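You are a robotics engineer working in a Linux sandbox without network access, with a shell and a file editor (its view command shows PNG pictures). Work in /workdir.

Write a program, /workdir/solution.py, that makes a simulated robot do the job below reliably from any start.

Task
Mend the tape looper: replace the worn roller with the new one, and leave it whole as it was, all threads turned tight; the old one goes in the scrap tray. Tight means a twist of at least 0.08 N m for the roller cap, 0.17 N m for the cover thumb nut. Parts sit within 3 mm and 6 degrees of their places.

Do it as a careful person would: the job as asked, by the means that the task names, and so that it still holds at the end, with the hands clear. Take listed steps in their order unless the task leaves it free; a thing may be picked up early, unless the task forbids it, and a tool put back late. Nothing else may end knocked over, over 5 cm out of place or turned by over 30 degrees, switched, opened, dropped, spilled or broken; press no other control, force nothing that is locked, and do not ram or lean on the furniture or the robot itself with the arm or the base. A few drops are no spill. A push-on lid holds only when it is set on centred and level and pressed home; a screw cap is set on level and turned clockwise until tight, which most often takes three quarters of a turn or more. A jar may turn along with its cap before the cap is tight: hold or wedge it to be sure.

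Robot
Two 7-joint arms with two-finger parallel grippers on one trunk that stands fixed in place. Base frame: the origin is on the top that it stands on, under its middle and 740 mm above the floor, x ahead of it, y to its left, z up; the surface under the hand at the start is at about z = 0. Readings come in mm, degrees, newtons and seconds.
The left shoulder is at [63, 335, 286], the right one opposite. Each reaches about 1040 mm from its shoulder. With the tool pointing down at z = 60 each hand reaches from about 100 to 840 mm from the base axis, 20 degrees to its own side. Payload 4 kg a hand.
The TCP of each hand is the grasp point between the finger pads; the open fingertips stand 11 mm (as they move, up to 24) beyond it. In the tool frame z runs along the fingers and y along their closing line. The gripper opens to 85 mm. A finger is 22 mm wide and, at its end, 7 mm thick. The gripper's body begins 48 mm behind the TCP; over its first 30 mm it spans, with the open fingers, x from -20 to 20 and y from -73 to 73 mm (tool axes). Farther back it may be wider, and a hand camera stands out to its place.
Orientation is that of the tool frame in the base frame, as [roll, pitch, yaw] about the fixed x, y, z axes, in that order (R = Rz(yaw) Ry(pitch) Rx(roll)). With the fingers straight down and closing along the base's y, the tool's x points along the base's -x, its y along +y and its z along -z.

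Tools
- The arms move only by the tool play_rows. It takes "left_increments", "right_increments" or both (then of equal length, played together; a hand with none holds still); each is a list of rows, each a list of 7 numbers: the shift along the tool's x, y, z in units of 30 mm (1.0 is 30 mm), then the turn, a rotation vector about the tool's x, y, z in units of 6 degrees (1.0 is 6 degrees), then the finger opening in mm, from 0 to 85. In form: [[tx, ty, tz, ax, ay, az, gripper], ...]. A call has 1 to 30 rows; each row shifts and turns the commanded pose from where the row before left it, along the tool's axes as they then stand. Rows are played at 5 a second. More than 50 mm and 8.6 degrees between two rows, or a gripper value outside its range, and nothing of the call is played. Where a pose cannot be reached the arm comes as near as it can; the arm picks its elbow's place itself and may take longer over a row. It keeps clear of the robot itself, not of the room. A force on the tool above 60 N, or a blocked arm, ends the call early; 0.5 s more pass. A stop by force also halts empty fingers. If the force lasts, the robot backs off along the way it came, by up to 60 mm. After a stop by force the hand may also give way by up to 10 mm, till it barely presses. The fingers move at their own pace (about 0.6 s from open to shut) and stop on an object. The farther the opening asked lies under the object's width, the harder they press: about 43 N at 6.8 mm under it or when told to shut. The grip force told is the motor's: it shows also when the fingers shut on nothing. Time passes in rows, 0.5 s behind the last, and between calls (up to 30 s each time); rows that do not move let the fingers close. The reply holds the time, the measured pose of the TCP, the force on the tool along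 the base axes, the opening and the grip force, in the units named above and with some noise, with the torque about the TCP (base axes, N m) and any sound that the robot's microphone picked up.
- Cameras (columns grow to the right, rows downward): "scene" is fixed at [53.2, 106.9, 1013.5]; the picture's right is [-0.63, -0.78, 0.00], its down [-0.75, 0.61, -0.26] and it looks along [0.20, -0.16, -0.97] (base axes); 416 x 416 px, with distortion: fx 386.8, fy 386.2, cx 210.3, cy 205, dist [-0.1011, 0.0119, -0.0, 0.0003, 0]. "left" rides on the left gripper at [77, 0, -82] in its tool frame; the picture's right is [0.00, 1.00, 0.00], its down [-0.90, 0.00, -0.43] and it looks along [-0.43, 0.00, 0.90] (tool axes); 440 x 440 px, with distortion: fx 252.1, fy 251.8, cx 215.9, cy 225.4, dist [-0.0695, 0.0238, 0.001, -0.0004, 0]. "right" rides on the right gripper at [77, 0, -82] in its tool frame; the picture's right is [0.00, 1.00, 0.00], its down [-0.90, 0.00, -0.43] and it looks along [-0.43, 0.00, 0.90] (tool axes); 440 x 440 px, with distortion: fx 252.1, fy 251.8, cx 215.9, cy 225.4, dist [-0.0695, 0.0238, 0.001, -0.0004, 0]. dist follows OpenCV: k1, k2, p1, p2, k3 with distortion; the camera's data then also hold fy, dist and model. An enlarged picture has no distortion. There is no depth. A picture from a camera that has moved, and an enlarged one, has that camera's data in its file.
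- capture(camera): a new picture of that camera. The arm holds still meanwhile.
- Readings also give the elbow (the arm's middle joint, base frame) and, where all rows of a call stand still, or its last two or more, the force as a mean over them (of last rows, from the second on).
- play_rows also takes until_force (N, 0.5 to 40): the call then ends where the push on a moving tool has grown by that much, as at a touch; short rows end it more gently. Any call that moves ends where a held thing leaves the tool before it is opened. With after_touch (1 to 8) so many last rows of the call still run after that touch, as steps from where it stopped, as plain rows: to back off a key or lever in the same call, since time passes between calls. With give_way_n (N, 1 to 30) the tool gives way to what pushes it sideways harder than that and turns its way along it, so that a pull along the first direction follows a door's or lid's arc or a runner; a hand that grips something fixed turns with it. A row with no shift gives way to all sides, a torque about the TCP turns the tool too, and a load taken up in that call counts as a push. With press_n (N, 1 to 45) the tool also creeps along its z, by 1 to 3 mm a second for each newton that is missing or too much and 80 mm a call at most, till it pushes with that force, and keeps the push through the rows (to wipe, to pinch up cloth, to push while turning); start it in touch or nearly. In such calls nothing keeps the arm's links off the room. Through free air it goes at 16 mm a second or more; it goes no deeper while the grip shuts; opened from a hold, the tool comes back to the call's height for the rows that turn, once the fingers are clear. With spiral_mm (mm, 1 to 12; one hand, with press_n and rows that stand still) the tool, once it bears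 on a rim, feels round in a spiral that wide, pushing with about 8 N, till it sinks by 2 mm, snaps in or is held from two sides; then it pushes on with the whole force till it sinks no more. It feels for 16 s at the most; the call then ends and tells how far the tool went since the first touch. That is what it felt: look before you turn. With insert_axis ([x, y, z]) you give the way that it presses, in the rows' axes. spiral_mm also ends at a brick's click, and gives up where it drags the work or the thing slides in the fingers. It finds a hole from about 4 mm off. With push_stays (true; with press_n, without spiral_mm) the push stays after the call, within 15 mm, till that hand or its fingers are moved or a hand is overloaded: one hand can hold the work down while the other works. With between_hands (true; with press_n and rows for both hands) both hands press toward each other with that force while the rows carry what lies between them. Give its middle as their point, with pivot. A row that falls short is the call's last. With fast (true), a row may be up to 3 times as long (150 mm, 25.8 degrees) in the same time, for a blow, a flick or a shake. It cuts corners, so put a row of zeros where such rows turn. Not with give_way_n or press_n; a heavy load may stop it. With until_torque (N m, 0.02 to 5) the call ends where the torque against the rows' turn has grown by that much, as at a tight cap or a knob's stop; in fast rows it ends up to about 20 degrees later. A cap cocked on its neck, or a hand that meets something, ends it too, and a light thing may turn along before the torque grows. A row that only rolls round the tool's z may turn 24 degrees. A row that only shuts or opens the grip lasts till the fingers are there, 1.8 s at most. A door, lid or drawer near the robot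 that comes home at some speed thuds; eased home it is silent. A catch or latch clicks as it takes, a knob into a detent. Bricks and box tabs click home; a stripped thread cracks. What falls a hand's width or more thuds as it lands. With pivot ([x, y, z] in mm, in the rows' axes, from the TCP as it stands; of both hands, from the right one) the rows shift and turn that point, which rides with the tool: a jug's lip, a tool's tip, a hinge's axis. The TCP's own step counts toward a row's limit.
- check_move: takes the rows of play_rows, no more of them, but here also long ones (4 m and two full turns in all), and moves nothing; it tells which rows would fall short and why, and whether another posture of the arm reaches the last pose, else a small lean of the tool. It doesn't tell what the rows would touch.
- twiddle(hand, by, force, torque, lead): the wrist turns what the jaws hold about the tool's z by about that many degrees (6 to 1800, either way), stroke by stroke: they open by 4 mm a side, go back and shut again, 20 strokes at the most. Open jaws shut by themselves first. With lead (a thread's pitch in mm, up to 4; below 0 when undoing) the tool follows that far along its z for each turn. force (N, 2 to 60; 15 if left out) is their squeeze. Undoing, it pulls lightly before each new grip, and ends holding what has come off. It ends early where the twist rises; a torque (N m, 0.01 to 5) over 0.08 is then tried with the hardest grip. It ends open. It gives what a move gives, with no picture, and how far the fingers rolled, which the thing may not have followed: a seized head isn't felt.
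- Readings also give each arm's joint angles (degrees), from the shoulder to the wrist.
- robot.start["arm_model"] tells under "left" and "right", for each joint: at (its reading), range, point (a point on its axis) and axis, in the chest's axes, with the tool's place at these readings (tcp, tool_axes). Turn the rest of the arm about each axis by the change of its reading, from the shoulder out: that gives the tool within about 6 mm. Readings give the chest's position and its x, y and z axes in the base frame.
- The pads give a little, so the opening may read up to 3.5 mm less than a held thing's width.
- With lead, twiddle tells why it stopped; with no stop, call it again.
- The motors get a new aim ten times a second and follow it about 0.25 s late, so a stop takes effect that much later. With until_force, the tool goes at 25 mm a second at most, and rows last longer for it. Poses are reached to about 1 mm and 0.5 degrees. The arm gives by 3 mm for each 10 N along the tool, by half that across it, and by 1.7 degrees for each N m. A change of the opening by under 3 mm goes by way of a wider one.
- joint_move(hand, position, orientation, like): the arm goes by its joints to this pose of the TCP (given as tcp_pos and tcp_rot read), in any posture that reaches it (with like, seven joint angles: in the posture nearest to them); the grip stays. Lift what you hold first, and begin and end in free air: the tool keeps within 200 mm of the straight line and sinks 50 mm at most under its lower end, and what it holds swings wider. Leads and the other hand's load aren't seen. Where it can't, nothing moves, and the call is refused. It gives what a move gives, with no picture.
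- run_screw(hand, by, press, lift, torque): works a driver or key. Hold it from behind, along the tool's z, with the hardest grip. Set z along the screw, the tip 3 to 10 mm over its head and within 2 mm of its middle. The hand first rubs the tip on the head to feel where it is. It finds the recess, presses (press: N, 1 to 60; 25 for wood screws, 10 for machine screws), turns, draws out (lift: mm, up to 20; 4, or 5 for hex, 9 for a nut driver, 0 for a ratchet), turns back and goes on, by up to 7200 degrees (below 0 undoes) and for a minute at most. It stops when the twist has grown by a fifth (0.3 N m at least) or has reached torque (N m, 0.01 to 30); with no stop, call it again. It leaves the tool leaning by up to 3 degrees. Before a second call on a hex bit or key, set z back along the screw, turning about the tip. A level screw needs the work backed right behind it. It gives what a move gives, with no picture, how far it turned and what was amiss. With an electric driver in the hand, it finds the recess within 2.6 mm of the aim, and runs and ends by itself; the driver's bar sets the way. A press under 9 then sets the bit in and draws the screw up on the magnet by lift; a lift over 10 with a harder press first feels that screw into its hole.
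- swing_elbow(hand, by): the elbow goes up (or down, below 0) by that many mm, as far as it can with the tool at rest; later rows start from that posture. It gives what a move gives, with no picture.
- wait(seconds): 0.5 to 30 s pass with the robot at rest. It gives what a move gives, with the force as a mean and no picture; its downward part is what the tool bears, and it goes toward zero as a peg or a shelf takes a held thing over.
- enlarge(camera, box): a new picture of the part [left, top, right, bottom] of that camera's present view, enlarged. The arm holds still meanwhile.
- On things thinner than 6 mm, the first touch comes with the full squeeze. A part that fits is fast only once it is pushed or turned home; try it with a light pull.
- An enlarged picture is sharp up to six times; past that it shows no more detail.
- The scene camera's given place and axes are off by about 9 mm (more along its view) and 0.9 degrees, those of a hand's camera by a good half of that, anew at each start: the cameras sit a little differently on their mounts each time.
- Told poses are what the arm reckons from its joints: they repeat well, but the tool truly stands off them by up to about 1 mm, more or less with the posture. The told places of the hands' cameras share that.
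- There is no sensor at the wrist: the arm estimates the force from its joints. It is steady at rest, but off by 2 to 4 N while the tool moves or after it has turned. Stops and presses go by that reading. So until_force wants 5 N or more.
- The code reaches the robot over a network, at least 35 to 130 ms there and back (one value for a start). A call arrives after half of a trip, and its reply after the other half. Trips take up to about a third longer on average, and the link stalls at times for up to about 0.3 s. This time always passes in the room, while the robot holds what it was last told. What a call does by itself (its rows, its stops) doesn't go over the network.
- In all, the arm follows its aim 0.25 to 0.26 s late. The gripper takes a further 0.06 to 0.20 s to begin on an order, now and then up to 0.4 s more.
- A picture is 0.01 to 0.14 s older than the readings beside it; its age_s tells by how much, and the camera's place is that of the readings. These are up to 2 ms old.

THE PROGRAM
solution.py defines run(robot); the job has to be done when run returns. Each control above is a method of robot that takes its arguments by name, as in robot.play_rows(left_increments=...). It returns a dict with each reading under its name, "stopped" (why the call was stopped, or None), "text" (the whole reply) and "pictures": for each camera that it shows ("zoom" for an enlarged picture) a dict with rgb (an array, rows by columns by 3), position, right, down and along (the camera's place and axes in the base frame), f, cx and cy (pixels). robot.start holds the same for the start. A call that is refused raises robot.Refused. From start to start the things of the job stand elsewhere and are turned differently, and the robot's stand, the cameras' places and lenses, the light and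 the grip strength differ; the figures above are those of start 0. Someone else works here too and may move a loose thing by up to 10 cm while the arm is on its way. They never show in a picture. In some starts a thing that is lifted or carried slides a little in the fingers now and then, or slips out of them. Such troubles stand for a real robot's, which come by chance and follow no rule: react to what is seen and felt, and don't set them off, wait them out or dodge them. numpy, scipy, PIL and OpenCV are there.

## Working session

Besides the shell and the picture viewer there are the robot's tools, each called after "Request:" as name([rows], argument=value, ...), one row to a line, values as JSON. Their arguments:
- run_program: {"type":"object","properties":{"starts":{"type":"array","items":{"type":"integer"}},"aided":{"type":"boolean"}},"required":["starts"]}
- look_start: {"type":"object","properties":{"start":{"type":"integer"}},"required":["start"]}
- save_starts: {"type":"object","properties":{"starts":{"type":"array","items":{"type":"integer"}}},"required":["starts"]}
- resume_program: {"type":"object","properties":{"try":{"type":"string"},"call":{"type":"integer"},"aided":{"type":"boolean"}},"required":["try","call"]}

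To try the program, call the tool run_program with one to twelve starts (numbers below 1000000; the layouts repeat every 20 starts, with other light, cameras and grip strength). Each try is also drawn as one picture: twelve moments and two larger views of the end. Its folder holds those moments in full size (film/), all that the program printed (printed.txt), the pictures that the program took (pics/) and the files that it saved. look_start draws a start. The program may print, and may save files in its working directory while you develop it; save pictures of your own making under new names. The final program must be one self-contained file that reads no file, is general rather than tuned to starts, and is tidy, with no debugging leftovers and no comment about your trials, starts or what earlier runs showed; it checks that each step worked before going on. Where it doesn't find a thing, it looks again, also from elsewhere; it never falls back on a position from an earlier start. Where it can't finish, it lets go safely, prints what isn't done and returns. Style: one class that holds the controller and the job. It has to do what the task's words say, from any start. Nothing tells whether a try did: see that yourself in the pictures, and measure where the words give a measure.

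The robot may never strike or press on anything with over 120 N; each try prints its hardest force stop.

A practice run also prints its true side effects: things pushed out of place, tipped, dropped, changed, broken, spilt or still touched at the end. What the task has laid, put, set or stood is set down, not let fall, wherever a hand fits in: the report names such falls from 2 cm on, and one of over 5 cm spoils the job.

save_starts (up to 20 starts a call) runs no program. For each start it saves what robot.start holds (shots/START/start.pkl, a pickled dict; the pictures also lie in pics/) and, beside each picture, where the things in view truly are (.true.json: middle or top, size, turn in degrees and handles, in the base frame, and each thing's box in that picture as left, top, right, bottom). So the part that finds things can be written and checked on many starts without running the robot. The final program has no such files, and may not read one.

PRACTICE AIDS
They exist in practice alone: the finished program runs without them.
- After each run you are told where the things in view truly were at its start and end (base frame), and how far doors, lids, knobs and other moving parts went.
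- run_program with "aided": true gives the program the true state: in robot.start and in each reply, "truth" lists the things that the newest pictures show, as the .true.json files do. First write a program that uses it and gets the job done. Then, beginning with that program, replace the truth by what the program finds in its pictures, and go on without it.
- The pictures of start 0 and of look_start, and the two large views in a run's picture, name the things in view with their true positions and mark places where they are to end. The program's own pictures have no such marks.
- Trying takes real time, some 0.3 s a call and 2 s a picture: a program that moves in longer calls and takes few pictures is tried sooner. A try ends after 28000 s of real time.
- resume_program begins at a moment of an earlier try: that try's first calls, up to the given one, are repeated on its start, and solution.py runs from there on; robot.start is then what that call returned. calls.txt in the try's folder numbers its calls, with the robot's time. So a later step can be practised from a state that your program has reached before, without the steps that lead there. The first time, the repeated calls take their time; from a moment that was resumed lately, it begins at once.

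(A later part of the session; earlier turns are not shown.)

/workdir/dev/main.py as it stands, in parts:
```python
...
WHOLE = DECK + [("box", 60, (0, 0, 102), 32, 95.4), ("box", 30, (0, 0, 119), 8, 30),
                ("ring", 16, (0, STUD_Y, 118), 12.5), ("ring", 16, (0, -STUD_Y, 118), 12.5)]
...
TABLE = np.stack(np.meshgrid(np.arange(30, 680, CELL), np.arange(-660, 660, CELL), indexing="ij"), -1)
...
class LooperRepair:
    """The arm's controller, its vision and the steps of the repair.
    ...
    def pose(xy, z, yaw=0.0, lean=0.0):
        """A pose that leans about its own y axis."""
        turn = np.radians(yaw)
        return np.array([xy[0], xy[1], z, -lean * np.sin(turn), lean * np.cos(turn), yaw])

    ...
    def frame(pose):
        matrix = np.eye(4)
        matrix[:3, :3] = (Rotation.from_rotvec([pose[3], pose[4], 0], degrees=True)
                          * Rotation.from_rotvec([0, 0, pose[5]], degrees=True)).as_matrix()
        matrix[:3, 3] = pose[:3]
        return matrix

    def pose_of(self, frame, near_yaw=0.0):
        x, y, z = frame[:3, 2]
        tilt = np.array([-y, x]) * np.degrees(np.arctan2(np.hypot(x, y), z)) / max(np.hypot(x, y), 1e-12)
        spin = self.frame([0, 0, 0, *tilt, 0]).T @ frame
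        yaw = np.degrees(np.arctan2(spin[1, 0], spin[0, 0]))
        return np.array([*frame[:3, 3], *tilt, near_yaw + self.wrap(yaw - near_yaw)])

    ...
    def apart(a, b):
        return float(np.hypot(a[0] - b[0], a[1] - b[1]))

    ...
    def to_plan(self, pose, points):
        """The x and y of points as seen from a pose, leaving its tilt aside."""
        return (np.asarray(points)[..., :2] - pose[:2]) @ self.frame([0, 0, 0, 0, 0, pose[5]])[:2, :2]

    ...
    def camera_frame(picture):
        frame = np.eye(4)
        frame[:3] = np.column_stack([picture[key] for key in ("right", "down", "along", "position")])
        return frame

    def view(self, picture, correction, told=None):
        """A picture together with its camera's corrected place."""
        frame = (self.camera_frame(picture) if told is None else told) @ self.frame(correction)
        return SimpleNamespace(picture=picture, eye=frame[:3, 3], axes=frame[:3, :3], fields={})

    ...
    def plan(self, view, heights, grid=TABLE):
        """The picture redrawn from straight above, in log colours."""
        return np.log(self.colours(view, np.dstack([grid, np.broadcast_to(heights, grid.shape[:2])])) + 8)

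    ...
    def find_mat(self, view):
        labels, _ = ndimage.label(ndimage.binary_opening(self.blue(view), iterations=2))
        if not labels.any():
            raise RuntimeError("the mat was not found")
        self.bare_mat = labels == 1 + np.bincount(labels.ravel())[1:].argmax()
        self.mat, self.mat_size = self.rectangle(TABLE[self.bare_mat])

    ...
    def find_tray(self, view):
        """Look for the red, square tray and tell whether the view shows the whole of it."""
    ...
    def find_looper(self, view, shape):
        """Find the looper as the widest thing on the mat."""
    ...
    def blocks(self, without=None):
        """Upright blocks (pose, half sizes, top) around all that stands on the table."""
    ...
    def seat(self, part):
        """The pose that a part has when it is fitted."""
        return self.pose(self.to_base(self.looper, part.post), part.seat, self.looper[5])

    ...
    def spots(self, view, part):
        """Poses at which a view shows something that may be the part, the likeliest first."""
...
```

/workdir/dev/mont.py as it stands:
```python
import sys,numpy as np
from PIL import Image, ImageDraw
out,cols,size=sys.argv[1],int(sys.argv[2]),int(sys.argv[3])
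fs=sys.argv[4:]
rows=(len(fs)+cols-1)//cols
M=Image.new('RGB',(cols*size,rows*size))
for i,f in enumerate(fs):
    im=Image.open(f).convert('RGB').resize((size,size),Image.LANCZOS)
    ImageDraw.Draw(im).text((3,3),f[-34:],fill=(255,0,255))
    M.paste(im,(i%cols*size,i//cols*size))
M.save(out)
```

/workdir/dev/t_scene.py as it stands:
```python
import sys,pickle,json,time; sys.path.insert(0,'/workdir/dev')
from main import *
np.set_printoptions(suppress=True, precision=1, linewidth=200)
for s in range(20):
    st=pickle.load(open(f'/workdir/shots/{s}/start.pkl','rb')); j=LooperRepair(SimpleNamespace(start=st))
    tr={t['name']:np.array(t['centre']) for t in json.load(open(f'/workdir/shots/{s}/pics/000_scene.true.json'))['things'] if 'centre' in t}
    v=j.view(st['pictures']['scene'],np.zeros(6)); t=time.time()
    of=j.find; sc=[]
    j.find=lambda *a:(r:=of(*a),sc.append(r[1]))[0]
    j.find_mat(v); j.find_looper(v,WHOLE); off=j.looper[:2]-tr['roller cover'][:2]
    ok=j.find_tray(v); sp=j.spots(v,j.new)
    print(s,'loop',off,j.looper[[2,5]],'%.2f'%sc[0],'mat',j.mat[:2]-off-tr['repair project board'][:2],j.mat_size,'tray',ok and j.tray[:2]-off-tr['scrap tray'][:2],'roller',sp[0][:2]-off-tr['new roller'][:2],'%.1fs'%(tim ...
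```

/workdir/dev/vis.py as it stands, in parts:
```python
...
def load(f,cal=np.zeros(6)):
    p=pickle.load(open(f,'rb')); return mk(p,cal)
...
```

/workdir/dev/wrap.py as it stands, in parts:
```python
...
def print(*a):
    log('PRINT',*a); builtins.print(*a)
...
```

```bash
cd /workdir; sed -n 270,540p dev/main.py
```

```text
    # ------------------------------------------------------------------ cameras

    @staticmethod
    def camera_frame(picture):
        frame = np.eye(4)
        frame[:3] = np.column_stack([picture[key] for key in ("right", "down", "along", "position")])
        return frame

    def view(self, picture, correction, told=None):
        """A picture together with its camera's corrected place."""
        frame = (self.camera_frame(picture) if told is None else told) @ self.frame(correction)
        return SimpleNamespace(picture=picture, eye=frame[:3, 3], axes=frame[:3, :3], fields={})

    def look(self, camera="right", at=None, radius=0.0):
        """Take a picture, enlarged to the given radius around a point if there is one."""
        correction, lens = self.corrections[camera], self.lenses[camera]
        if at is None:
            return self.view(self.robot.capture(camera=camera)["pictures"][camera], correction)
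        whole = self.view(lens, correction, self.frame(self.hand()) @ self.mount if camera == "right" else None)
        size = lens["rgb"].shape[0]
        half = int(np.clip(radius * self.scale(whole, at), size / 12 + 1, size / 2 - 1))
        u, v = np.clip(self.project(whole, at[:3]), half, size - 1 - half).astype(int).tolist()
        reply = self.robot.enlarge(camera=camera, box=[u - half, v - half, u + half, v + half])
        return self.view(reply["pictures"]["zoom"], correction)

    @staticmethod
    def scale(view, point):
        """Pixels per mm at a point."""
        return view.picture["f"] / max((point[:3] - view.eye) @ view.axes[:, 2], 30.0)

    @staticmethod
    def project(view, points):
        lens = view.picture
        local = (points - view.eye) @ view.axes
        depth = np.maximum(local[..., 2], 1.0)
        x, y = np.clip(local[..., 0] / depth, -1.5, 1.5), np.clip(local[..., 1] / depth, -1.5, 1.5)
        if lens.get("dist") is not None:
            k1, k2, p1, p2, k3 = lens["dist"]
            r2 = x * x + y * y
            gain = 1 + r2 * (k1 + r2 * (k2 + r2 * k3))
            x, y = (x * gain + 2 * p1 * x * y + p2 * (r2 + 2 * x * x),
                    y * gain + p1 * (r2 + 2 * y * y) + 2 * p2 * x * y)
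        return np.stack([lens["cx"] + lens["f"] * x, lens["cy"] + lens.get("fy", lens["f"]) * y], -1)

    def colours(self, view, points):
        """The picture's colours at a grid of points; NaN outside it."""
        pixels = self.project(view, points).astype(np.float32)
        return cv2.remap(view.picture["rgb"].astype(np.float32), pixels, None, cv2.INTER_LINEAR,
                         borderValue=(np.nan,) * 3)

    def plan(self, view, heights, grid=TABLE):
        """The picture redrawn from straight above, in log colours."""
        return np.log(self.colours(view, np.dstack([grid, np.broadcast_to(heights, grid.shape[:2])])) + 8)

    # ------------------------------------------------------------------ model fitting

    def outline(self, view, shape, pose):
        """Points and tangents, in the model's own frame, of the edges that a view shows."""
        eye = (view.eye - pose[:3]) @ self.frame(pose)[:3, :3]
        points, tangents = [], []
        for kind, count, centre, *size in shape:
            lines = []
            toward = np.arctan2(eye[1] - centre[1], eye[0] - centre[0])
            spread = np.arccos(min(0.9, size[0] / max(self.apart(eye, centre), 1e-6)))
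            if kind == "box":
                corners = np.array([[1, 1, 0], [-1, 1, 0], [-1, -1, 0], [1, -1, 0]]) * [*size, 0]
                lines = [(a, b - a, count * (0.1 + 0.15 * np.linalg.norm(b - a) / sum(size)))
                         for a, b in zip(corners, np.roll(corners, 1, 0))]
            elif kind == "sides":
                lines = [(size[0] * np.array([np.cos(a), np.sin(a), 0]), np.array([0, 0, -size[1]]), count / 2)
                         for a in (toward - spread, toward + spread)]
            else:
                ends = {"ring": (0, 2 * np.pi), "near": (-spread, spread), "far": (spread, 2 * np.pi - spread)}
                angles = toward + np.linspace(*ends[kind], 2 * count + 1)[1::2]
                points.append(centre + size[0] * np.c_[np.cos(angles), np.sin(angles), 0 * angles])
                tangents.append(np.c_[-np.sin(angles), np.cos(angles), 0 * angles])
            for first, along, samples in lines:
                points.append(centre + first + np.linspace(0.07, 0.93, int(samples))[:, None] * along)
                tangents.append(np.tile(along / np.linalg.norm(along), (int(samples), 1)))
        return np.vstack(points), np.vstack(tangents)

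    def draw(self, view, shape, pose):
        """A model's edge points, their pixels and the normals of the edges there."""
        points, tangents = self.outline(view, shape, pose)
        pixels = self.project(view, self.to_base(pose, points))
        along = self.project(view, self.to_base(pose, points + 0.1 * tangents)) - pixels
        return points, pixels, along[:, ::-1] * [1, -1] / (np.linalg.norm(along, axis=1, keepdims=True) + 1e-9)

    @staticmethod
    def smoothed(view, blur):
        return cv2.GaussianBlur(np.sqrt(view.picture["rgb"].astype(np.float32)), (0, 0), blur)

    def match(self, view, shape, pose, shifts=np.zeros((1, 3)), blur=1.2):
        """For each shift of a model, how well the picture's edges run along its own (-1 to 1)."""
        if blur not in view.fields:
            image = self.smoothed(view, blur)
            slope = cv2.Sobel(image, -1, 1, 0) + 1j * cv2.Sobel(image, -1, 0, 1)
            power = (np.abs(slope) ** 2).sum(2)
            around = cv2.GaussianBlur(power, (0, 0), 3 * blur)
            view.fields[blur] = np.pad((slope ** 2).sum(2) / (power + 0.2 * around + 2 * np.median(power) + 1e-4), 1)
        field = view.fields[blur]
        points, _, normals = self.draw(view, shape, pose)
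        pixels = self.project(view, self.to_base(pose, points) + shifts[:, None])
        index = np.clip(pixels + 1.5, 0, len(field) - 1).astype(int)
        return (field[index[..., 1], index[..., 0]] * (normals @ [1, -1j]) ** 2).real.mean(1)

    def edges(self, view, shape, pose, reach):
        """Pair a model's points with the picture's edges that lie within reach pixels of them."""
        points, pixels, normals = self.draw(view, shape, pose)
        offsets = np.arange(-reach - 1, reach + 1.01, 0.25)
        probes = (pixels[:, None] + offsets[:, None] * normals[:, None]).astype(np.float32)
        image = self.smoothed(view, 1.0)
        profiles = cv2.remap(image, probes, None, cv2.INTER_LINEAR, borderMode=cv2.BORDER_REPLICATE)
        steep = np.linalg.norm(ndimage.gaussian_filter1d(profiles, 2, axis=1, order=1, mode="nearest"), axis=2)
        peaks = steep * (steep >= ndimage.maximum_filter1d(steep, 5, axis=1)) * (np.abs(offsets) < reach - 0.3)
        best = (np.sqrt(peaks) * np.exp(-0.7 * (offsets / reach) ** 2)).argmax(1)
        strength = peaks[np.arange(len(best)), best]
        inside = ((pixels > reach) & (pixels < len(image) - 1 - reach)).all(1)
        weights = inside * strength ** 2 / (strength ** 2 + 0.025 ** 2)
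        return points, pixels + offsets[best, None] * normals, normals * weights[:, None]

    def misfit(self, view, pose, edges):
        points, pixels, normals = edges
        return ((self.project(view, self.to_base(pose, points)) - pixels) * normals).sum(1)

    def refine(self, views, shape, pose, slack, reaches=(6, 4, 3)):
        """Fit a model to the edges near it; slack is how far each number of the pose may stray."""
        start = pose
        for reach in reaches:
            pairs = [(view, self.edges(view, shape, pose, reach)) for view in views]

            def errors(trial):
                off = np.concatenate([self.misfit(view, trial, edges) for view, edges in pairs])
                return np.r_[0.7 * np.sign(off) * np.sqrt(np.log1p((off / 0.7) ** 2)), (trial - start) / slack]

            pose = least_squares(errors, pose, method="lm", max_nfev=80).x
        return pose

    def find(self, view, shape, guesses, span, step, slack):
        """Search within span of each guessed pose; give the best fit and its match."""
        line = np.arange(-span, span + step / 2, step)
        shifts = np.array([(x, y, 0) for x in line for y in line])
        blur = round(max(1.2, 0.6 * step * self.scale(view, guesses[0])), 1)
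        leads = []
        for guess in guesses:
            scores = self.match(view, shape, guess, shifts, blur)
            tops = scores == ndimage.maximum_filter(scores.reshape(len(line), -1), 3).ravel()
            leads += [(scores[i], guess + np.r_[shifts[i], 0, 0, 0]) for i in np.argsort(-scores * tops)[:2]]
        leads.sort(key=lambda lead: -lead[0])
        fits = [self.refine([view], shape, pose, slack, (2 + 1.5 * blur, 2.5 + 0.5 * blur, 2.5))
                for _, pose in leads[:3]]
        scores = [self.match(view, shape, pose)[0] for pose in fits]
        return fits[int(np.argmax(scores))], max(scores)

    @staticmethod
    def variants(pose, heights=(0,), yaws=(0,)):
        return [pose + [0, 0, z, 0, 0, yaw] for z in heights for yaw in yaws]

    # ------------------------------------------------------------------ the bench

    def blue(self, view):
        """Where a view shows the bare mat."""
        plan = self.plan(view, MAT_Z)
        blueness = cv2.blur(np.nan_to_num(plan[..., 2] - plan[..., 0], nan=-1.0), (3, 3))
        return blueness > np.percentile(blueness, 90) - 0.17

    def find_mat(self, view):
        labels, _ = ndimage.label(ndimage.binary_opening(self.blue(view), iterations=2))
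        if not labels.any():
            raise RuntimeError("the mat was not found")
        self.bare_mat = labels == 1 + np.bincount(labels.ravel())[1:].argmax()
        self.mat, self.mat_size = self.rectangle(TABLE[self.bare_mat])

    def rectangle(self, points):
        """The pose and half sizes of the smallest rectangle around some points."""
        centre, _, angle = cv2.minAreaRect(points.astype(np.float32))
        pose = self.pose(centre, 0.0, self.wrap(angle, 90.0))
        return pose, np.abs(self.to_plan(pose, points)).max(0)

    def find_tray(self, view):
        """Look for the red, square tray and tell whether the view shows the whole of it."""
        grid = cv2.resize(TABLE, None, fx=2, fy=2)
        plan = np.nan_to_num(self.plan(view, TRAY_RIM_Z - 2, grid))
        red = (plan[..., 0] - plan[..., 1] > 0.45) & (plan @ [1, -2, 1] > 0.2)
        labels, _ = ndimage.label(ndimage.binary_opening(ndimage.binary_closing(red, iterations=2)))
        areas = np.bincount(labels.ravel())[1:] * (CELL / 2) ** 2
        for label in np.argsort(-areas)[:np.count_nonzero(areas > 2500)]:
            pose, size = self.rectangle(grid[labels == label + 1])
            if np.abs(size - 51).max() < 7:
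                self.tray = pose
                return True
        return False

    def find_looper(self, view, shape):
        """Find the looper as the widest thing on the mat."""
        on_mat = (np.abs(self.to_plan(self.mat, TABLE)) < self.mat_size).all(-1)
        depth = ndimage.distance_transform_edt(on_mat & ~self.blue(view))
        middle = TABLE[depth >= 0.9 * depth.max()].mean(0)
        guesses = [self.pose(self.to_base(self.pose(middle, 0, yaw), [-BODY_X, -BODY_Y, 0]), 0, yaw)
                   for yaw in range(-180, 180, 4)]
        self.looper, score = self.find(view, shape, guesses, 60, 4, [20, 20, 5, 0.01, 0.01, 5])
        if score < 0.3:
            raise RuntimeError("the looper was not found")

    def track_looper(self, shape, span):
        """Find the looper from where the hand is and tell whether it was there."""
        yaws = np.arange(-3, 4) * 2 if span < 60 else np.arange(-10, 11) * 3
        pose, score = self.find(self.look(), shape, self.variants(self.looper, yaws=yaws), span, 2.5,
                                [20, 20, 5, 0.01, 0.01, 5])
        if score > 0.3:
            self.looper = self.pose(pose, 0.0, pose[5])
        return score > 0.3

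    def blocks(self, without=None):
        """Upright blocks (pose, half sizes, top) around all that stands on the table."""
        blocks = [(self.pose(self.to_base(self.looper, [x, y, 0]), 0, self.looper[5]), (a, b), top)
                  for x, y, a, b, top in LOOPER_BLOCKS]
        if self.tray is not None:
            blocks += [(self.pose(self.to_base(self.tray, [x, y, 0]), 0, self.tray[5]), (50 - abs(x), 50 - abs(y)),
                        TRAY_RIM_Z) for x, y in ((47, 0), (-47, 0), (0, 47), (0, -47))]
        for part in self.parts:
            if part.pose is None or part is without or part is self.held:
                continue
            if part is self.cover:
                blocks += [(part.pose, (32, 96), part.pose[2] + 2), (part.pose, (8, 30), part.pose[2] + 20)]
            else:
                blocks.append((part.pose, (0.45 * part.width,) * 2, part.pose[2] + part.half))
        return blocks

    def ground(self, points, without=None):
        """The height of the flat surface under some points: table, mat, tray, deck or cover."""
        body = self.pose(self.to_base(self.looper, [BODY_X, BODY_Y, 0]), 0, self.looper[5])
        floors = [(self.mat, self.mat_size, MAT_Z), (body, (95, 125), DECK_Z)]
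        if self.tray is not None:
            floors.append((self.tray, (48, 48), TRAY_FLOOR_Z))
        if self.cover.pose is not None and self.cover is not without and self.cover is not self.held:
            floors.append((self.cover.pose, (32, 96), self.cover.pose[2] + 2))
        return np.max([top * (np.abs(self.to_plan(pose, points)) < size).all(-1) for pose, size, top in floors], 0)

    def clearance(self, hand, opening, blocks):
        """The least distance between the hand and the blocks."""
        half = opening / 2
        solids = [((-11, 11), (side * half, side * (half + thick)), heights) for side in (-1, 1)
                  for thick, heights in ((7, (-TIP_LENGTH, -14)), (14, (-14, 10)), (26, (10, 48)))]
        solids += [((-20, 20), (-68, 68), (48, 78)), ((-45, 45), (-50, 50), (78, 90)),
                   ((-102, -45), (-28, 28), (58, 70))]
        points = self.to_base(hand, np.vstack([
            list(product(*(np.linspace(a, b, 2 + int(abs(b - a) / 9)) for a, b in solid))) for solid in solids]))
        gaps = [np.c_[np.abs(self.to_plan(pose, points)) - size, points[:, 2] - top] for pose, size, top in blocks]
        return min(np.linalg.norm(np.maximum(gap, 0), axis=1).min() for gap in gaps)

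    def best_stance(self, hands, part, opening, least_room=2.0):
        """Of some hand poses, the most upright, unstrained and roomy one that the arm can take."""
        behind_mat = self.pose(self.to_base(self.mat, [self.mat_size[0] + 150, 0, 0]), 0, self.mat[5])
        blocks = self.blocks(part) + [(behind_mat, (140, 300), 60), (behind_mat, (115, 300), 265)]
        rated = []
        for hand in filter(self.in_reach, hands):
            room = self.clearance(hand, opening, blocks)
            if room >= least_room:
                rated.append((self.tilt(hand) + abs(hand[5] - self.easy_yaw(hand)) / 30 - 2 * min(room, 14), hand))
        rated.sort(key=lambda entry: entry[0])
        return next((hand for _, hand in rated[:12] if self.can_travel(hand)), None)

    def yaws(self, xy, along=None):
        """The yaws that the hand can take above xy; with along, only those parallel to that yaw."""
        easy = self.easy_yaw(xy)
        turns = np.arange(-120, 121, 15) if along is None else self.wrap(along - easy + np.array([0, 180]))
        return [easy + turn for turn in turns if abs(turn) <= 125]

    # ------------------------------------------------------------------ finding parts
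```

```bash
cd /workdir; sed -n 540,800p dev/main.py
```

```text
    # ------------------------------------------------------------------ finding parts

    def seat(self, part):
        """The pose that a part has when it is fitted."""
        return self.pose(self.to_base(self.looper, part.post), part.seat, self.looper[5])

    def calibrate(self):
        """Find the hand camera's true place on the hand from views of both nuts from several sides."""
        sights = []

        def solve():
            def errors(x):
                places, strays = x[6:10].reshape(2, 2), x[10:].reshape(-1, 3)
                off = [self.misfit(self.view(picture, x[:6]),
                                   self.pose(places[nut], self.nuts[nut].seat) + np.r_[strays[stand], 0, 0, 0], edges)
                       for stand, nut, picture, edges in sights]
                return np.r_[0.4 * np.concatenate(off), x[:3] / 6, x[3:6] / 0.6, x[10:] / 0.3]

            start = np.r_[self.corrections["right"], self.nuts[0].pose[:2], self.nuts[1].pose[:2],
                          np.zeros(3 * (sights[-1][0] + 1))]
            x = least_squares(errors, least_squares(errors, start, max_nfev=8).x, loss="soft_l1", max_nfev=8).x
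            self.corrections["right"] = x[:6]
            self.place_looper(x[6:8], x[8:10])
            return np.abs(x[10:]).max()

        stands = [((0, 1), 235, -90), ((0, 1), 235, 90), ((1,), 168, 90), ((1,), 168, -90),
                  ((0,), 168, 70), ((0,), 168, -110)]
        for stand, (seen, height, turn) in enumerate(stands):
            above = np.mean([self.seat(self.nuts[nut]) for nut in seen], 0)
            self.travel(self.pose(above, height, self.easy_yaw(above) + turn))
            if len(seen) == 2 and not self.track_looper(WHOLE, 55):
                raise RuntimeError("the hand camera does not show the looper")
            for nut in seen:
                guess = self.seat(self.nuts[nut])
                view = self.look(at=guess, radius=28)
                self.nuts[nut].pose, score = self.find(view, NUT, self.variants(guess, (-6, 0, 6)), 9, 0.6,
                                                       [5, 5, 5, 0.3, 0.3, 0.01])
                if score < GOOD_MATCH:
                    raise RuntimeError("a thumb nut was not made out")
                sights.append((stand, nut, view.picture, self.edges(view, NUT, self.nuts[nut].pose, 2.0)))
            if stand == 1:
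                solve()
        if solve() > 1.5:
            raise RuntimeError("the views of the thumb nuts do not agree")

    def place_looper(self, right_stud, left_stud):
        dx, dy = left_stud[:2] - right_stud[:2]
        self.looper = self.pose((right_stud[:2] + left_stud[:2]) / 2, 0.0, np.degrees(np.arctan2(-dx, dy)))

    def sight_post(self, post, shape, turn=0.0):
        """Measure the top of a stud or of the pin from above, and move the looper's place with it."""
        for attempt in range(4):
            if attempt == 2:
                self.travel(self.pose(self.looper, OVERVIEW_Z, self.easy_yaw(self.looper)))
                self.track_looper(DECK, 120)
            guess = self.pose(self.to_base(self.looper, post), post[2])
            self.travel(self.pose(guess, post[2] + 79, self.easy_yaw(guess) + self.wrap(turn - 70 * attempt, 240)))
            pose, score = self.find(self.look(at=self.raised(guess, -8), radius=22), shape, [guess], 5, 0.25,
                                    [3, 3, 0.05, 0.01, 0.01, 0.01])
            if score > GOOD_MATCH:
                self.looper[:2] += (pose - guess)[:2]
                return pose
        raise RuntimeError("a post of the looper was not made out")

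    def looks_like(self, view, part, pose):
        """Whether the face seen at a pose has the part's colour."""
        angles = np.linspace(0, 2 * np.pi, 24)
        face = np.c_[np.cos(angles), np.sin(angles), 0 * angles] * 0.35 * part.width + [0, 0, part.half]
        red, _, blue = np.median(np.nan_to_num(self.colours(view, self.to_base(pose, face)[None])[0]), 0) + 8
        return part.warmth[0] < np.log(red / blue) < part.warmth[1]

    def examine(self, part, guess, span, camera="right"):
        """Look closely for a part near a guessed pose, however it lies; give its pose or None."""
        if part is self.cover:
            pose, score = self.find(self.look(camera), COVER, self.variants(guess, yaws=(-4, -2, 0, 2, 4)), span, 1.2,
                                    [9, 9, 1, 0.5, 0.5, 5])
            return pose if score > 0.35 else None
        view = self.look(camera, guess, part.width / 2 + 9 + span)
        step = max(0.6, span / 18)
        fits = [self.find(view, part.shape, [self.pose(guess, guess[2])], span, step, [5, 5, 1, 0.3, 0.3, 0.01])]
        if fits[0][1] < 0.62:
            lies = [self.pose(guess, guess[2] + 5 * (lean == 90), yaw, lean)
                    for lean in (14, 28, 42, 90) for yaw in range(0, 360, 15)]
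            lies += [self.pose(guess, guess[2] + z, 0, lean) for z in (-9, 0, 9) for lean in (0, 179)]
            for side, shape in ((1, part.shape), (-1, part.under)):
                shown = [lie for lie in lies if side * (view.eye - lie[:3]) @ self.frame(lie)[:3, 2] > 0]
                if shape:
                    pose, score = self.find(view, shape, shown, span, 1.5 * step, [5, 5, 4, 8, 8, 0.01])
                    fits.append((pose, score - 0.06))
        pose, score = max(fits, key=lambda fit: fit[1])
        taken = any(other is not part and other.shape is part.shape and other.warmth == part.warmth
                    and self.apart(other.pose, pose) < 15 for other in self.parts if other.pose is not None)
        return pose if score > GOOD_MATCH and not taken and self.looks_like(view, part, pose) else None

    def spots(self, view, part):
        """Poses at which a view shows something that may be the part, the likeliest first."""
        if part is self.cover:
            levels = [z + part.half - part.pose[2] for z in (MAT_Z, 98, STUD_TOP_Z)]
            guesses = self.variants(self.pose(part.pose, part.pose[2], part.pose[5]), levels, range(-88, 90, 4))
            return [self.find(view, COVER, guesses, 132, 4, [20, 20, 6, 6, 6, 5])[0]]
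        heights = self.ground(TABLE) + part.half
        plan = cv2.blur(self.plan(view, heights + 4), (4, 4))
        reach = (part.width / 2 + 11) / CELL
        contrasts = [np.linalg.norm(plan - np.roll(plan, (round(reach * np.cos(a)), round(reach * np.sin(a))), (0, 1)),
                                    axis=2) for a in np.linspace(0, 2 * np.pi, 12, endpoint=False)]
        merit = np.sort(np.nan_to_num(contrasts), axis=0)[2]
        merit[self.to_plan(self.mat, TABLE)[..., 0] > self.mat_size[0] + 20] = 0
        if part.pose is not None:
            merit /= 1 + np.linalg.norm(TABLE - part.pose[:2], axis=2) / 250
        cells = np.argwhere((merit == ndimage.maximum_filter(merit, 11)) & (merit > 0.12))
        cells = sorted(map(tuple, cells), key=lambda cell: -merit[cell])[:7]
        return [self.pose(TABLE[cell], heights[cell]) for cell in cells]

    def hunt(self, part):
        """Search for a part: around where it was, then with the scene camera, then all over the mat."""
        stations = [part.pose] * (part.pose is not None) + [None]
        stations += [self.to_base(self.mat, [0, y, 0]) for y in (-280, -100, 80, 220)]
        for station in stations:
            camera = "scene" if station is None else "right"
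            self.travel(RIGHT_REST if station is None else self.overview(station))
            guesses = self.spots(self.look(camera), part)
            if part.pose is not None and self.apart(part.pose, self.seat(part)) < 15:
                guesses.insert(0, self.raised(self.seat(part), PITCH * (part.turns - part.wound / 360)))
            for guess in guesses:
                pose = self.examine(part, guess, 15, camera)
                if pose is not None:
                    part.pose = pose
                    return
        raise RuntimeError(f"the {part.name} was not found")

    def overview(self, xy):
        """A high pose, as nearly above xy as the arm easily reaches."""
        way = np.array([np.clip(xy[0], 220, self.mat[0] + 90), xy[1]]) - SHOULDER[:2]
        above = SHOULDER[:2] + way * np.clip(np.linalg.norm(way), 220, 600) / np.linalg.norm(way)
        return self.pose(above, OVERVIEW_Z, self.easy_yaw(above))

    def held_pose(self, part):
        return self.pose_of(self.frame(self.hand()) @ part.in_hand, part.pose[5])

    def take_hold(self, part):
        self.held = part
        part.in_hand = np.linalg.inv(self.frame(self.hand())) @ self.frame(part.pose)
        part.in_hand[1, 3] = 0.0

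    @staticmethod
    def slant(part):
        """The angle about the fingers' closing line by which a held part is off the hand's axis."""
        return float(np.degrees(np.arctan2(part.in_hand[0, 2], part.in_hand[2, 2])))

    def sight_held(self, part):
        """Measure how the held part sits between the fingers."""
        expected, hand = self.held_pose(part), self.hand()
        view = self.look() if part is self.cover else self.look(at=expected, radius=part.width / 2 + 14)
        spin = 3 if part is self.cover else 0.01
        pose, score = self.find(view, part.shape, [expected], 2, 0.5, [1, 1, 0.3, 0.7, 0.7, spin])
        slid = [self.pose_of(self.frame(self.pose(expected, expected[2] + z, hand[5], lean) * [1, 1, 1, 1, 1, 0])
                             @ self.frame(expected * [0, 0, 0, 1, 1, 1]), expected[5])
                for z in (-9, -6, -3, 0, 3) for lean in (-20, -12, -5, 0, 5, 12, 20)]
        loose, loose_score = self.find(view, part.shape, slid, 7, 0.7, [4, 4, 4, 6, 6, spin])
        if loose_score > score + 0.04:
            pose, score = loose, loose_score
        if score < 0.3:
            raise RuntimeError(f"the {part.name} was not made out between the fingers")
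        if part is self.cover:
            ends = [self.look(at=self.to_base(pose, [0, y, 2]), radius=42) for y in (-STUD_Y, STUD_Y)]
            pose = self.refine(ends, COVER, pose, [1, 1, 1, 1, 0.5, 1])
        part.in_hand = np.linalg.inv(self.frame(hand)) @ self.frame(pose)

    def sits_well(self, part):
        x, _, z = part.in_hand[:3, 3]
        return abs(self.slant(part)) < 6 and abs(x) < 5 and -2.5 < -z - part.hold < 5

    # ------------------------------------------------------------------ handling parts

    def grasp_pose(self, part):
        """A hand pose for gripping a part across its width, leaning where the reach calls for it."""
        pose, tilt = part.pose, self.tilt(part.pose)
        if part is self.cover:
            yaws = self.yaws(pose, pose[5] + 90)
        else:
            yaws = self.yaws(pose, np.degrees(np.arctan2(-pose[3], pose[4])) if 8 < tilt < 172 else None)
        hands = []
        for yaw, lean in product(yaws, (0, -12, 12, -20, 20, -28, 28, -38, 38)):
            sine, cosine = np.sin(np.radians(lean)), np.cos(np.radians(lean))
            tip = [-7 * sine, 0, part.hold - TIP_LENGTH + TIP_HALF_WIDTH * abs(sine)]
            place = self.to_base(self.pose(pose, pose[2], yaw), tip + TIP_LENGTH * np.array([sine, 0, cosine]))
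            hands.append(self.pose(place, place[2], yaw, lean))
        hand = self.best_stance(hands, part, part.width + 10)
        if hand is None:
            raise RuntimeError(f"the hand cannot get at the {part.name}")
        return hand

    def approach(self, part):
        """Hover over a part that has just been seen from there; give the pose for gripping it."""
        self.fingers(part.width + 16)
        for _ in range(5):
            if part.pose is None:
                self.hunt(part)
            hand, before = self.grasp_pose(part), part.pose
            self.travel(self.raised(hand, 70 if part is self.cover else 42))
            pose = self.examine(part, before, 12)
            if pose is None:
                self.hunt(part)
                continue
            part.pose = pose
            if np.linalg.norm((pose - before)[:3]) < 5 and self.tilt(pose - before) < 8:
                return hand + (pose - before) * [1, 1, 1, 0, 0, part is self.cover]
        raise RuntimeError(f"the {part.name} was not where it had been seen")

    def descend(self, hand):
        """Bring the open fingers down around a part."""
        self.settle(self.raised(hand, 22))
        for _ in range(2):
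            if not self.move(hand, 5.0, until_force=9):
                return self.settle(hand)
        raise RuntimeError("the fingers met something on their way down")

    def fetch(self, part):
        """Take a part in hand from wherever it is, unscrewing it if it sits on its thread."""
        if self.held is part:
            return
        hand = self.approach(part)
        self.fingers(part.width + 10)
        if part.wound > 0 or (part.turns and self.apart(part.pose, self.seat(part)) < 3):
            self.unscrew(part)
        else:
            self.descend(hand)
            self.grip(part)
            self.take_hold(part)
        for _ in range(3):
            if not self.move(self.raised(self.aim, hand[2] + 27 - self.aim[2]), 4.0, until_force=10):
                return
        self.release(part)
        raise RuntimeError(f"the {part.name} does not come up")

    def stroke(self, part, way, squeeze, first=False):
        """Grip a threaded part afresh and turn it one stroke on (way 1) or off (way -1)."""
        hand = self.pose(part.pose, part.pose[2] + part.hold, self.easy_yaw(part.pose) + way * STROKE / 2)
        if first:
            self.descend(hand)
        else:
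            self.release(part, 7.0)
            self.move(hand)
        self.grip(part, squeeze)
        turn = STROKE if way < 0 else min(STROKE, 360 * part.turns - 100 - part.wound)
        sink = way * PITCH * (turn if way > 0 else min(turn, part.wound)) / 360
        self.move(hand - [0, 0, sink, 0, 0, way * turn])
        part.wound = max(0.0, part.wound + way * turn)
        part.pose = self.raised(part.pose, -sink)

    def unscrew(self, part):
        """Turn a part off its thread, until a light pull lifts it."""
        self.looper[:2] += (part.pose - self.seat(part))[:2]
        strokes = int((part.wound + 60) // STROKE) + 1
        for count in range(strokes + 10):
            self.stroke(part, -1, 4.5 if 0 < count < strokes else 8.0, first=count == 0)
            if count + 1 < strokes:
                continue
            self.grip(part)
            self.take_hold(part)
            low = self.aim
```

```bash
cd /workdir; python3 - <<'E'
import re
s=open('dev/main.py').read()
s=s.replace("plan = cv2.blur(self.plan(view, heights + 4), (4, 4))","plan = ndimage.convolve(self.plan(view, heights + 4), np.full((3, 3, 1), 1 / 9))")
open('dev/main.py','w').write(s)
E
python3 dev/t_scene.py 2>&1 | tail -30; nproc; python3 dev/mont.py /tmp/m.png 3 500 start0/pics/000_scene.png start0/pics/000_right.png start0/pics/000_left.png
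```

```text
0 loop [-3.3 10.8] [ 1.4 -0.2] 0.70 mat [2.3 5.7] [162.  394.5] tray [-5.7  1.2] roller [0.3 2.2] 1.3s
1 loop [5.7 0.5] [14.5 -0.4] 0.73 mat [ 5.3 -0.5] [165. 402.] tray [3.3 1.8] roller [-40.7 249.5] 1.1s
2 loop [-4.2  1.3] [ 8.3 -0.1] 0.68 mat [ 3.2 -3.8] [162.  397.5] tray [ 0.5 -0.8] roller [ 2.2 -7.3] 1.2s
3 loop [-6.3 -1.7] [-4.6  0.7] 0.70 mat [-0.  -1.2] [160.7 392.7] tray [-7.9 -3.6] roller [ 89.3 228.7] 1.2s
4 loop [ 8.9 -6.6] [-3.1 -0.2] 0.71 mat [-0.8 -0.4] [161.6 393.6] tray [-3.9 -2.7] roller [0.1 0.6] 1.3s
5 loop [-1.8  8.3] [-7.5 -0.7] 0.67 mat [-2.9  2.4] [159.3 391.1] tray [-3.  -3.3] roller [-3.2  3.7] 1.2s
6 loop [-5.6 -2.4] [ 0.6 -0.5] 0.64 mat [ 1.6 -2.6] [162. 393.] tray [ 0.4 -4.1] roller [ 1.6 -3.6] 1.3s
7 loop [7.4 7.2] [-0.5 -0.9] 0.66 mat [-0.   1.9] [160.9 393.3] tray [ 1.3 -2.9] roller [-1.4  0.8] 1.2s
8 loop [-1.3  8.6] [-1.6 -0.1] 0.69 mat [ 1.8 -0.1] [160.5 394.5] tray [-1.  -3.1] roller [275.3 400.4] 1.3s
9 loop [ 24.3 -15.8] [-7.4 -0.2] 0.73 mat [-3.8 -3.2] [163.5 390. ] tray [-1.3 -7.7] roller [152.7 585.8] 1.3s
10 loop [-6.1 -0.8] [-3.8  0.3] 0.72 mat [-0.4 -2.2] [160.5 393. ] tray [-4.6 -4.4] roller [ 41.1 472.8] 1.4s
11 loop [ 5.4 14. ] [ 4.5 -0.9] 0.68 mat [1.5 3.7] [164.9 400.7] tray [ 5.1 -2. ] roller [100.6 192. ] 1.3s
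12 loop [10.9  9.7] [-22.6  -0.1] 0.71 mat [-5.4  1.3] [157.5 384. ] tray [-9.6 -9.2] roller [-57.9 178.3] 1.4s
13 loop [ 0.6 -3.6] [16.5 -0.3] 0.71 mat [ 6.3 -4.7] [165.2 404.4] tray [5.9 0.3] roller [  7.4 -11.4] 1.3s
14 loop [  4.5 -23.7] [ 6.5 -1. ] 0.72 mat [-1.1 -4.2] [168.3 398.5] tray [ 3.5 -2.8] roller [  0.5 497.7] 1.5s
15 loop [-13.7  -0.4] [-4.8  0.7] 0.68 mat [-1.3  0.6] [159.7 393.3] tray [-6.6 -0.9] roller [ 53.7 225.4] 1.4s
16 loop [1.5 4.5] [ 5.3 -0. ] 0.70 mat [ 3.5 -0.5] [162. 396.] tray [ 0.  -1.2] roller [108.5 -21.5] 1.5s
17 loop [ -4.  -22.4] [-6.   0.1] 0.72 mat [-1.7 -4.1] [159.9 392.1] tray [-6.8 -4.1] roller [ 2.  -0.6] 1.4s
18 loop [4.8 4.4] [-3.5 -0.1] 0.72 mat [0.4 0.7] [161.7 393.5] tray [-2.  -2.4] roller [ 3.2 -0.4] 1.4s
19 loop [10.9 -1.1] [-0.9 -0. ] 0.71 mat [2.1 1.6] [162.  394.5] tray [-1.4  0.1] roller [3.1 0.1] 1.4s
2
```

View /tmp/m.png

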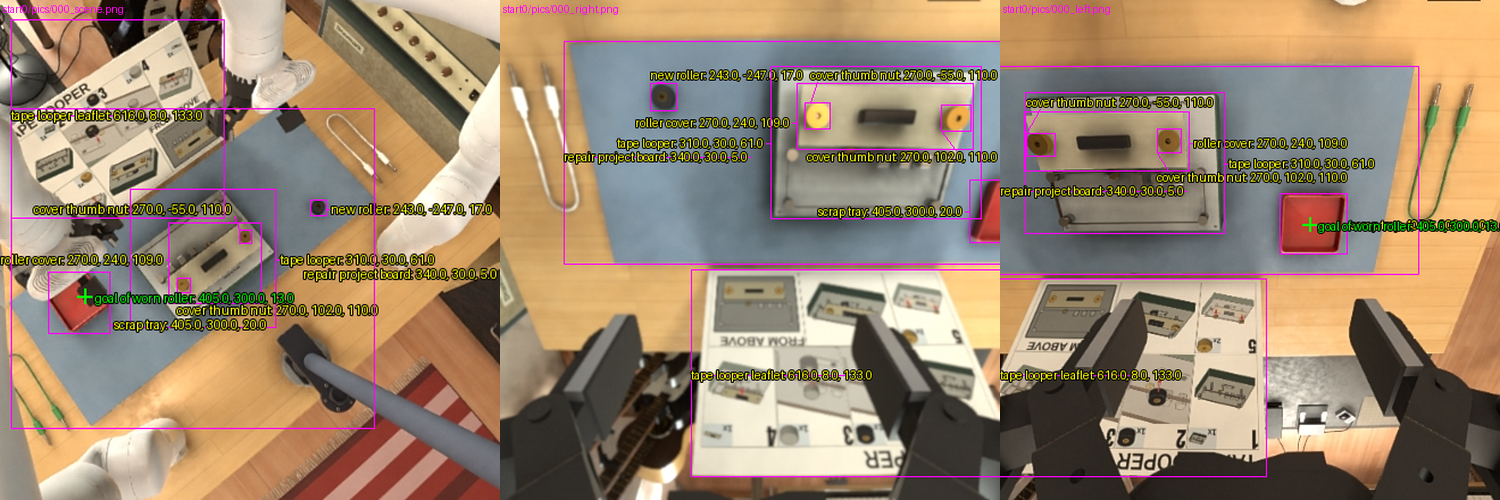

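```bash
cd /workdir; cat > dev/t_scene2.py <<'E'
import sys,pickle,json,time; sys.path.insert(0,'/workdir/dev')
from main import *
np.set_printoptions(suppress=True, precision=0, linewidth=200)
for s in range(20):
    st=pickle.load(open(f'/workdir/shots/{s}/start.pkl','rb')); j=LooperRepair(SimpleNamespace(start=st))
    tr={t['name']:np.array(t['centre']) for t in json.load(open(f'/workdir/shots/{s}/pics/000_scene.true.json'))['things'] if 'centre' in t}
    v=j.view(st['pictures']['scene'],np.zeros(6)); t=time.time()
    j.find_mat(v); j.find_looper(v,WHOLE)
    as_seen=j.frame(j.looper); j.looper=j.pose(tr['roller cover'],0,0)
    told=j.camera_frame(v.picture); truly=j.frame(j.looper)@np.linalg.inv(as_seen)@told
    v=j.view(v.picture,j.pose_of(np.linalg.inv(told)@truly)); j.find_mat(v); j.find_tray(v)
    for p in (*j.nuts,j.cover,j.cap,j.worn): p.pose=j.seat(p)
    sp=j.spots(v,j.new); d=[j.apart(p,tr['new roller']) for p in sp]
    print(s,'rank',int(np.argmin(d)),'%.0f'%min(d),'true',tr['new roller']-np.r_[j.looper[:2],0],'cands',*[p[:2]-j.looper[:2] for p in sp])
E
python3 dev/t_scene2.py; ls runs/005_start1 runs/006_start1 runs/007_start1 | tr '\n' ' '
```

```text
0 rank 0 3 true [ -27. -271.   17.] cands [ -24. -270.] [-3. 21.] [ -3. -12.] [117. 324.] [  3. -78.] [171. 324.] [243. 147.]
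1 rank 2 2 true [  50. -276.   17.] cands [177. 322.] [ -3. -23.] [  51. -278.] [-3. 10.] [105. 322.] [ 45. -20.] [45. 70.]
2 rank 0 3 true [ -76. -234.   17.] cands [ -75. -237.] [  0. -24.] [0. 9.] [  3. -81.] [ 99. 321.] [159. 321.] [177. 321.]
3 rank 2 5 true [ -81. -219.   17.] cands [  2. -22.] [-1. 23.] [ -76. -220.] [173. 320.] [101. 320.] [  2. -79.] [ -25. -478.]
4 rank 0 3 true [ 107. -174.   17.] cands [ 110. -174.] [-1. 12.] [ -1. -24.] [-1. 78.] [176. 318.] [  5. -84.] [ 47. -18.]
5 rank 0 1 true [  79. -198.   17.] cands [  80. -198.] [  2. -24.] [-1. 18.] [  2. -81.] [-1. 75.] [179. 318.] [ -34. -429.]
6 rank 0 2 true [  19. -232.   17.] cands [  21. -232.] [  0. -16.] [ -3. -82.] [ 0. 77.] [  18. -124.] [ 216. -220.] [ 45. -16.]
7 rank 0 3 true [ -31. -215.   17.] cands [ -28. -216.] [  2. -81.] [  2. -24.] [ 2. 15.] [-1. 78.] [176. 318.] [-187. -609.]
8 rank 6 13 true [-100.  -80.   15.] cands [177. 323.] [-240.   56.] [ 99. 323.] [-3.  8.] [ -3. -13.] [ 0. 77.] [-87. -82.]
9 rank 2 0 true [  26. -270.   17.] cands [179. 321.] [-190.    3.] [  26. -270.] [101. 321.] [140. 321.] [-4.  6.] [ -1. -24.]
10 rank 3 141 true [  54. -153.   17.] cands [ 95. 319.] [176. 319.] [ 2. 25.] [ -1. -23.] [-190.  -50.] [ -34. -431.] [-31. 439.]
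11 rank 5 4 true [ -88. -178.   17.] cands [-3. 22.] [  0. -26.] [ 243. -299.] [  3. -80.] [234. 217.] [ -84. -179.] [180. 322.]
12 rank 3 4 true [  61. -200.   17.] cands [ -1. -24.] [ 98. 321.] [-1. 21.] [  65. -198.] [176. 321.] [  2. -78.] [-1. 78.]
13 rank 0 4 true [  66. -234.   17.] cands [  68. -237.] [-4. 24.] [  2. -24.] [  2. -81.] [-1. 78.] [110. 321.] [170. 321.]
14 rank 2 5 true [ 105. -178.   17.] cands [ 98. 320.] [176. 320.] [ 110. -178.] [ -1. -25.] [-4. 23.] [140. 320.] [-190.   -1.]
15 rank 2 1 true [ -49. -251.   17.] cands [  0. -23.] [ 0. 22.] [ -48. -251.] [  3. -80.] [171. 319.] [108. 322.] [246. 109.]
16 rank 4 5 true [-89. -14.  17.] cands [  0. -22.] [-3. 17.] [  0. -76.] [ 0. 77.] [-84. -13.] [177. 320.] [ -30. -430.]
17 rank 0 6 true [  43. -184.   17.] cands [  47. -189.] [-1.  9.] [-1. -9.] [  2. -81.] [173. 318.] [ 47. -18.] [101. 318.]
18 rank 0 2 true [ -72. -217.   17.] cands [ -70. -216.] [176. 324.] [-1. 24.] [ 98. 324.] [ -1. -24.] [239.  66.] [44. 66.]
19 rank 0 5 true [  42. -204.   17.] cands [  47. -205.] [ -1. -13.] [-1. 23.] [-1. 77.] [ -1. -79.] [179. 320.] [110. 320.]
runs/005_start1: calls.txt cov0.pkl cov0.png cov0s.pkl cov0s.png cov1.pkl cov1.png cov2.pkl cov2.png cov3.pkl cov3.png film film.png held0.pkl held0.png held1.pkl held1.png in0.pkl in0.png in0z.pkl in0z.png in1.pkl in1.png in1z.pkl in1z.png n0.pkl n0.png n0z.pkl n0z.png n1.pkl n1.png n1z.pkl n1z.png n2.pkl n2.png n2z.pkl n2z.png n3.pkl n3.png n3z.pkl n3z.png n4.pkl n4.png n4z.pkl n4z.png n5.pkl n5.png n5z.pkl n5z.png n6.pkl n6.png n6z.pkl n6z.png n7.pkl n7.png n7z.pkl n7z.png n8.pkl n8.png n8z.pkl n8z.png n9.pkl n9.png n9z.pkl n9z.png park0.pkl park0.png park0z.pkl park0z.png park1.pkl park1.png park1z.pkl park1z.png pics printed.txt solution.py  runs/006_start1: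 c0.pkl c0.png c1.pkl c1.png c2.pkl c2.png c3.pkl c3.png calls.txt film film.png heldcap.pkl heldcap.png heldnew.pkl heldnew.png heldnewz.pkl heldnewz.png heldworn.pkl heldworn.png log.txt new.pkl new.png newz.pkl newz.png parkcap.pkl parkcap.png parkcapz.pkl parkcapz.png pics pin180.pkl pin180.png pin180z.pkl pin180z.png pin90.pkl pin90.png pin90z.pkl pin90z.png printed.txt solution.py stud.pkl stud.png studz.pkl studz.png tray.pkl tray.png trayz.pkl trayz.png worn.pkl worn.png wornz.pkl wornz.png  runs/007_start1: calls.txt capabove.pkl capabove.png capon.pkl capon.png capon0.pkl capon0.png capon1.pkl capon1.png capon2.pkl capon2.png captight0.pkl captight0.png film film.png heldworn.pkl heldworn.png log.txt newon.pkl newon.png newseat.pkl newseat.png newseatz.pkl newseatz.png overtray.pkl overtray.png pics pin180.pkl pin180.png pin180z.pkl pin180z.png pin90.pkl pin90.png pin90z.pkl pin90z.png printed.txt solution.py tmp.pkl tmp.png tray.pkl tray.png trayz.pkl trayz.png 
```

```bash
cd /workdir; python3 - <<'E'
s=open('dev/main.py').read()
s=s.replace("""        merit[self.to_plan(self.mat, TABLE)[..., 0] > self.mat_size[0] + 20] = 0
""","""        merit[self.to_plan(self.mat, TABLE)[..., 0] > self.mat_size[0] + 20] = 0
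        for pose, size, _ in self.blocks(part):
            if min(size) < 25:
                merit[(np.abs(self.to_plan(pose, TABLE)) < np.add(size, 6)).all(-1)] = 0
""")
open('dev/main.py','w').write(s)
E
python3 dev/t_scene2.py | cut -c1-16 | tr '\n' ';'; python3 - <<'E'
import pickle,numpy as np
p=pickle.load(open('/workdir/runs/006_start1/studz.pkl','rb'))
for k,v in p.items():
    if k!='rgb': print(k, str(v)[:600])
print(p['rgb'].shape, np.load('/tmp/cal1b.npy'))
E
```

```text
0 rank 0 3 true ;1 rank 0 2 true ;2 rank 0 3 true ;3 rank 0 5 true ;4 rank 0 3 true ;5 rank 0 1 true ;6 rank 0 2 true ;7 rank 0 3 true ;8 rank 2 9 true ;9 rank 1 0 true ;10 rank 6 75 tru;11 rank 2 4 true;12 rank 0 4 true;13 rank 0 4 true;14 rank 0 5 true;15 rank 0 1 true;16 rank 0 5 true;17 rank 0 6 true;18 rank 0 2 true;19 rank 0 5 true;position [268.9  24.7 232.7]
right [ 1.     -0.0029  0.0048]
down [-0.0047 -0.9022  0.4313]
along [ 0.003  -0.4313 -0.9022]
f 1490.2
cx 219.1
cy 37.7
age_s 0.05
truth [{'name': 'new roller', 'centre': [320.0, -253.0, 17.0], 'size': [32.0, 31.0, 15.0], 'yaw': 24.0, 'tilt': 0, 'foot_top_z': [9.0, 24.0]}, {'name': 'roller cover', 'centre': [391.0, -300.0, 20.0], 'size': [191.0, 64.0, 22.0], 'yaw': -90.0, 'tilt': 0, 'foot_top_z': [9.0, 31.0]}, {'name': 'roller cap', 'centre': [350.0, -150.0, 16.0], 'size': [25.0, 25.0, 13.0], 'yaw': -135.0, 'tilt': 0, 'foot_top_z': [9.0, 22.0]}, {'name': 'cover thumb nut', 'centre': [450.0, -169.0, 17.0], 'size': [25.0, 25.0, 16.0], 'yaw': -15.0, 'tilt': 0, 'foot_top_z': [9.0, 25.0]}, {'name': 'cover thumb nut', 'centre': [400.
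box [np.float64(179.89615305830392), np.float64(219.35780038724113), np.float64(253.89615305830392), np.float64(293.3578003872411)]
readings {'stopped': None, 'time': 336.2, 'left_tcp_pos': [349.8, 419.4, 350.6], 'left_tcp_rot': [-180.0, 0.0, -180.0], 'left_force': [-0.6, -0.1, 1.4], 'left_wrist_torque': [-0.11, -0.13, 0.12], 'left_opening': 85.1, 'left_grip_force': 0.0, 'left_joint angles': [-91.9, 22.0, -99.9, 98.0, 21.7, 86.2, 169.8], 'left_elbow': [42.0, 481.0, 677.9], 'right_tcp_pos': [269.4, -55.5, 150.8], 'right_tcp_rot': [179.7, 0.0, 89.8], 'right_force': [0.4, 2.3, -1.4], 'right_wrist_torque': [-0.31, -0.09, -0.08], 'right_opening': 44.9, 'right_grip_force': 0.1, 'right_joint angles': [11.1, 28.7, -57.0, 117.3, 31.8, 50.5,
(440, 440, 3) [ 1.03809547  8.66370974  4.25076982 -0.17255949  0.41806399 -0.60679579]
```

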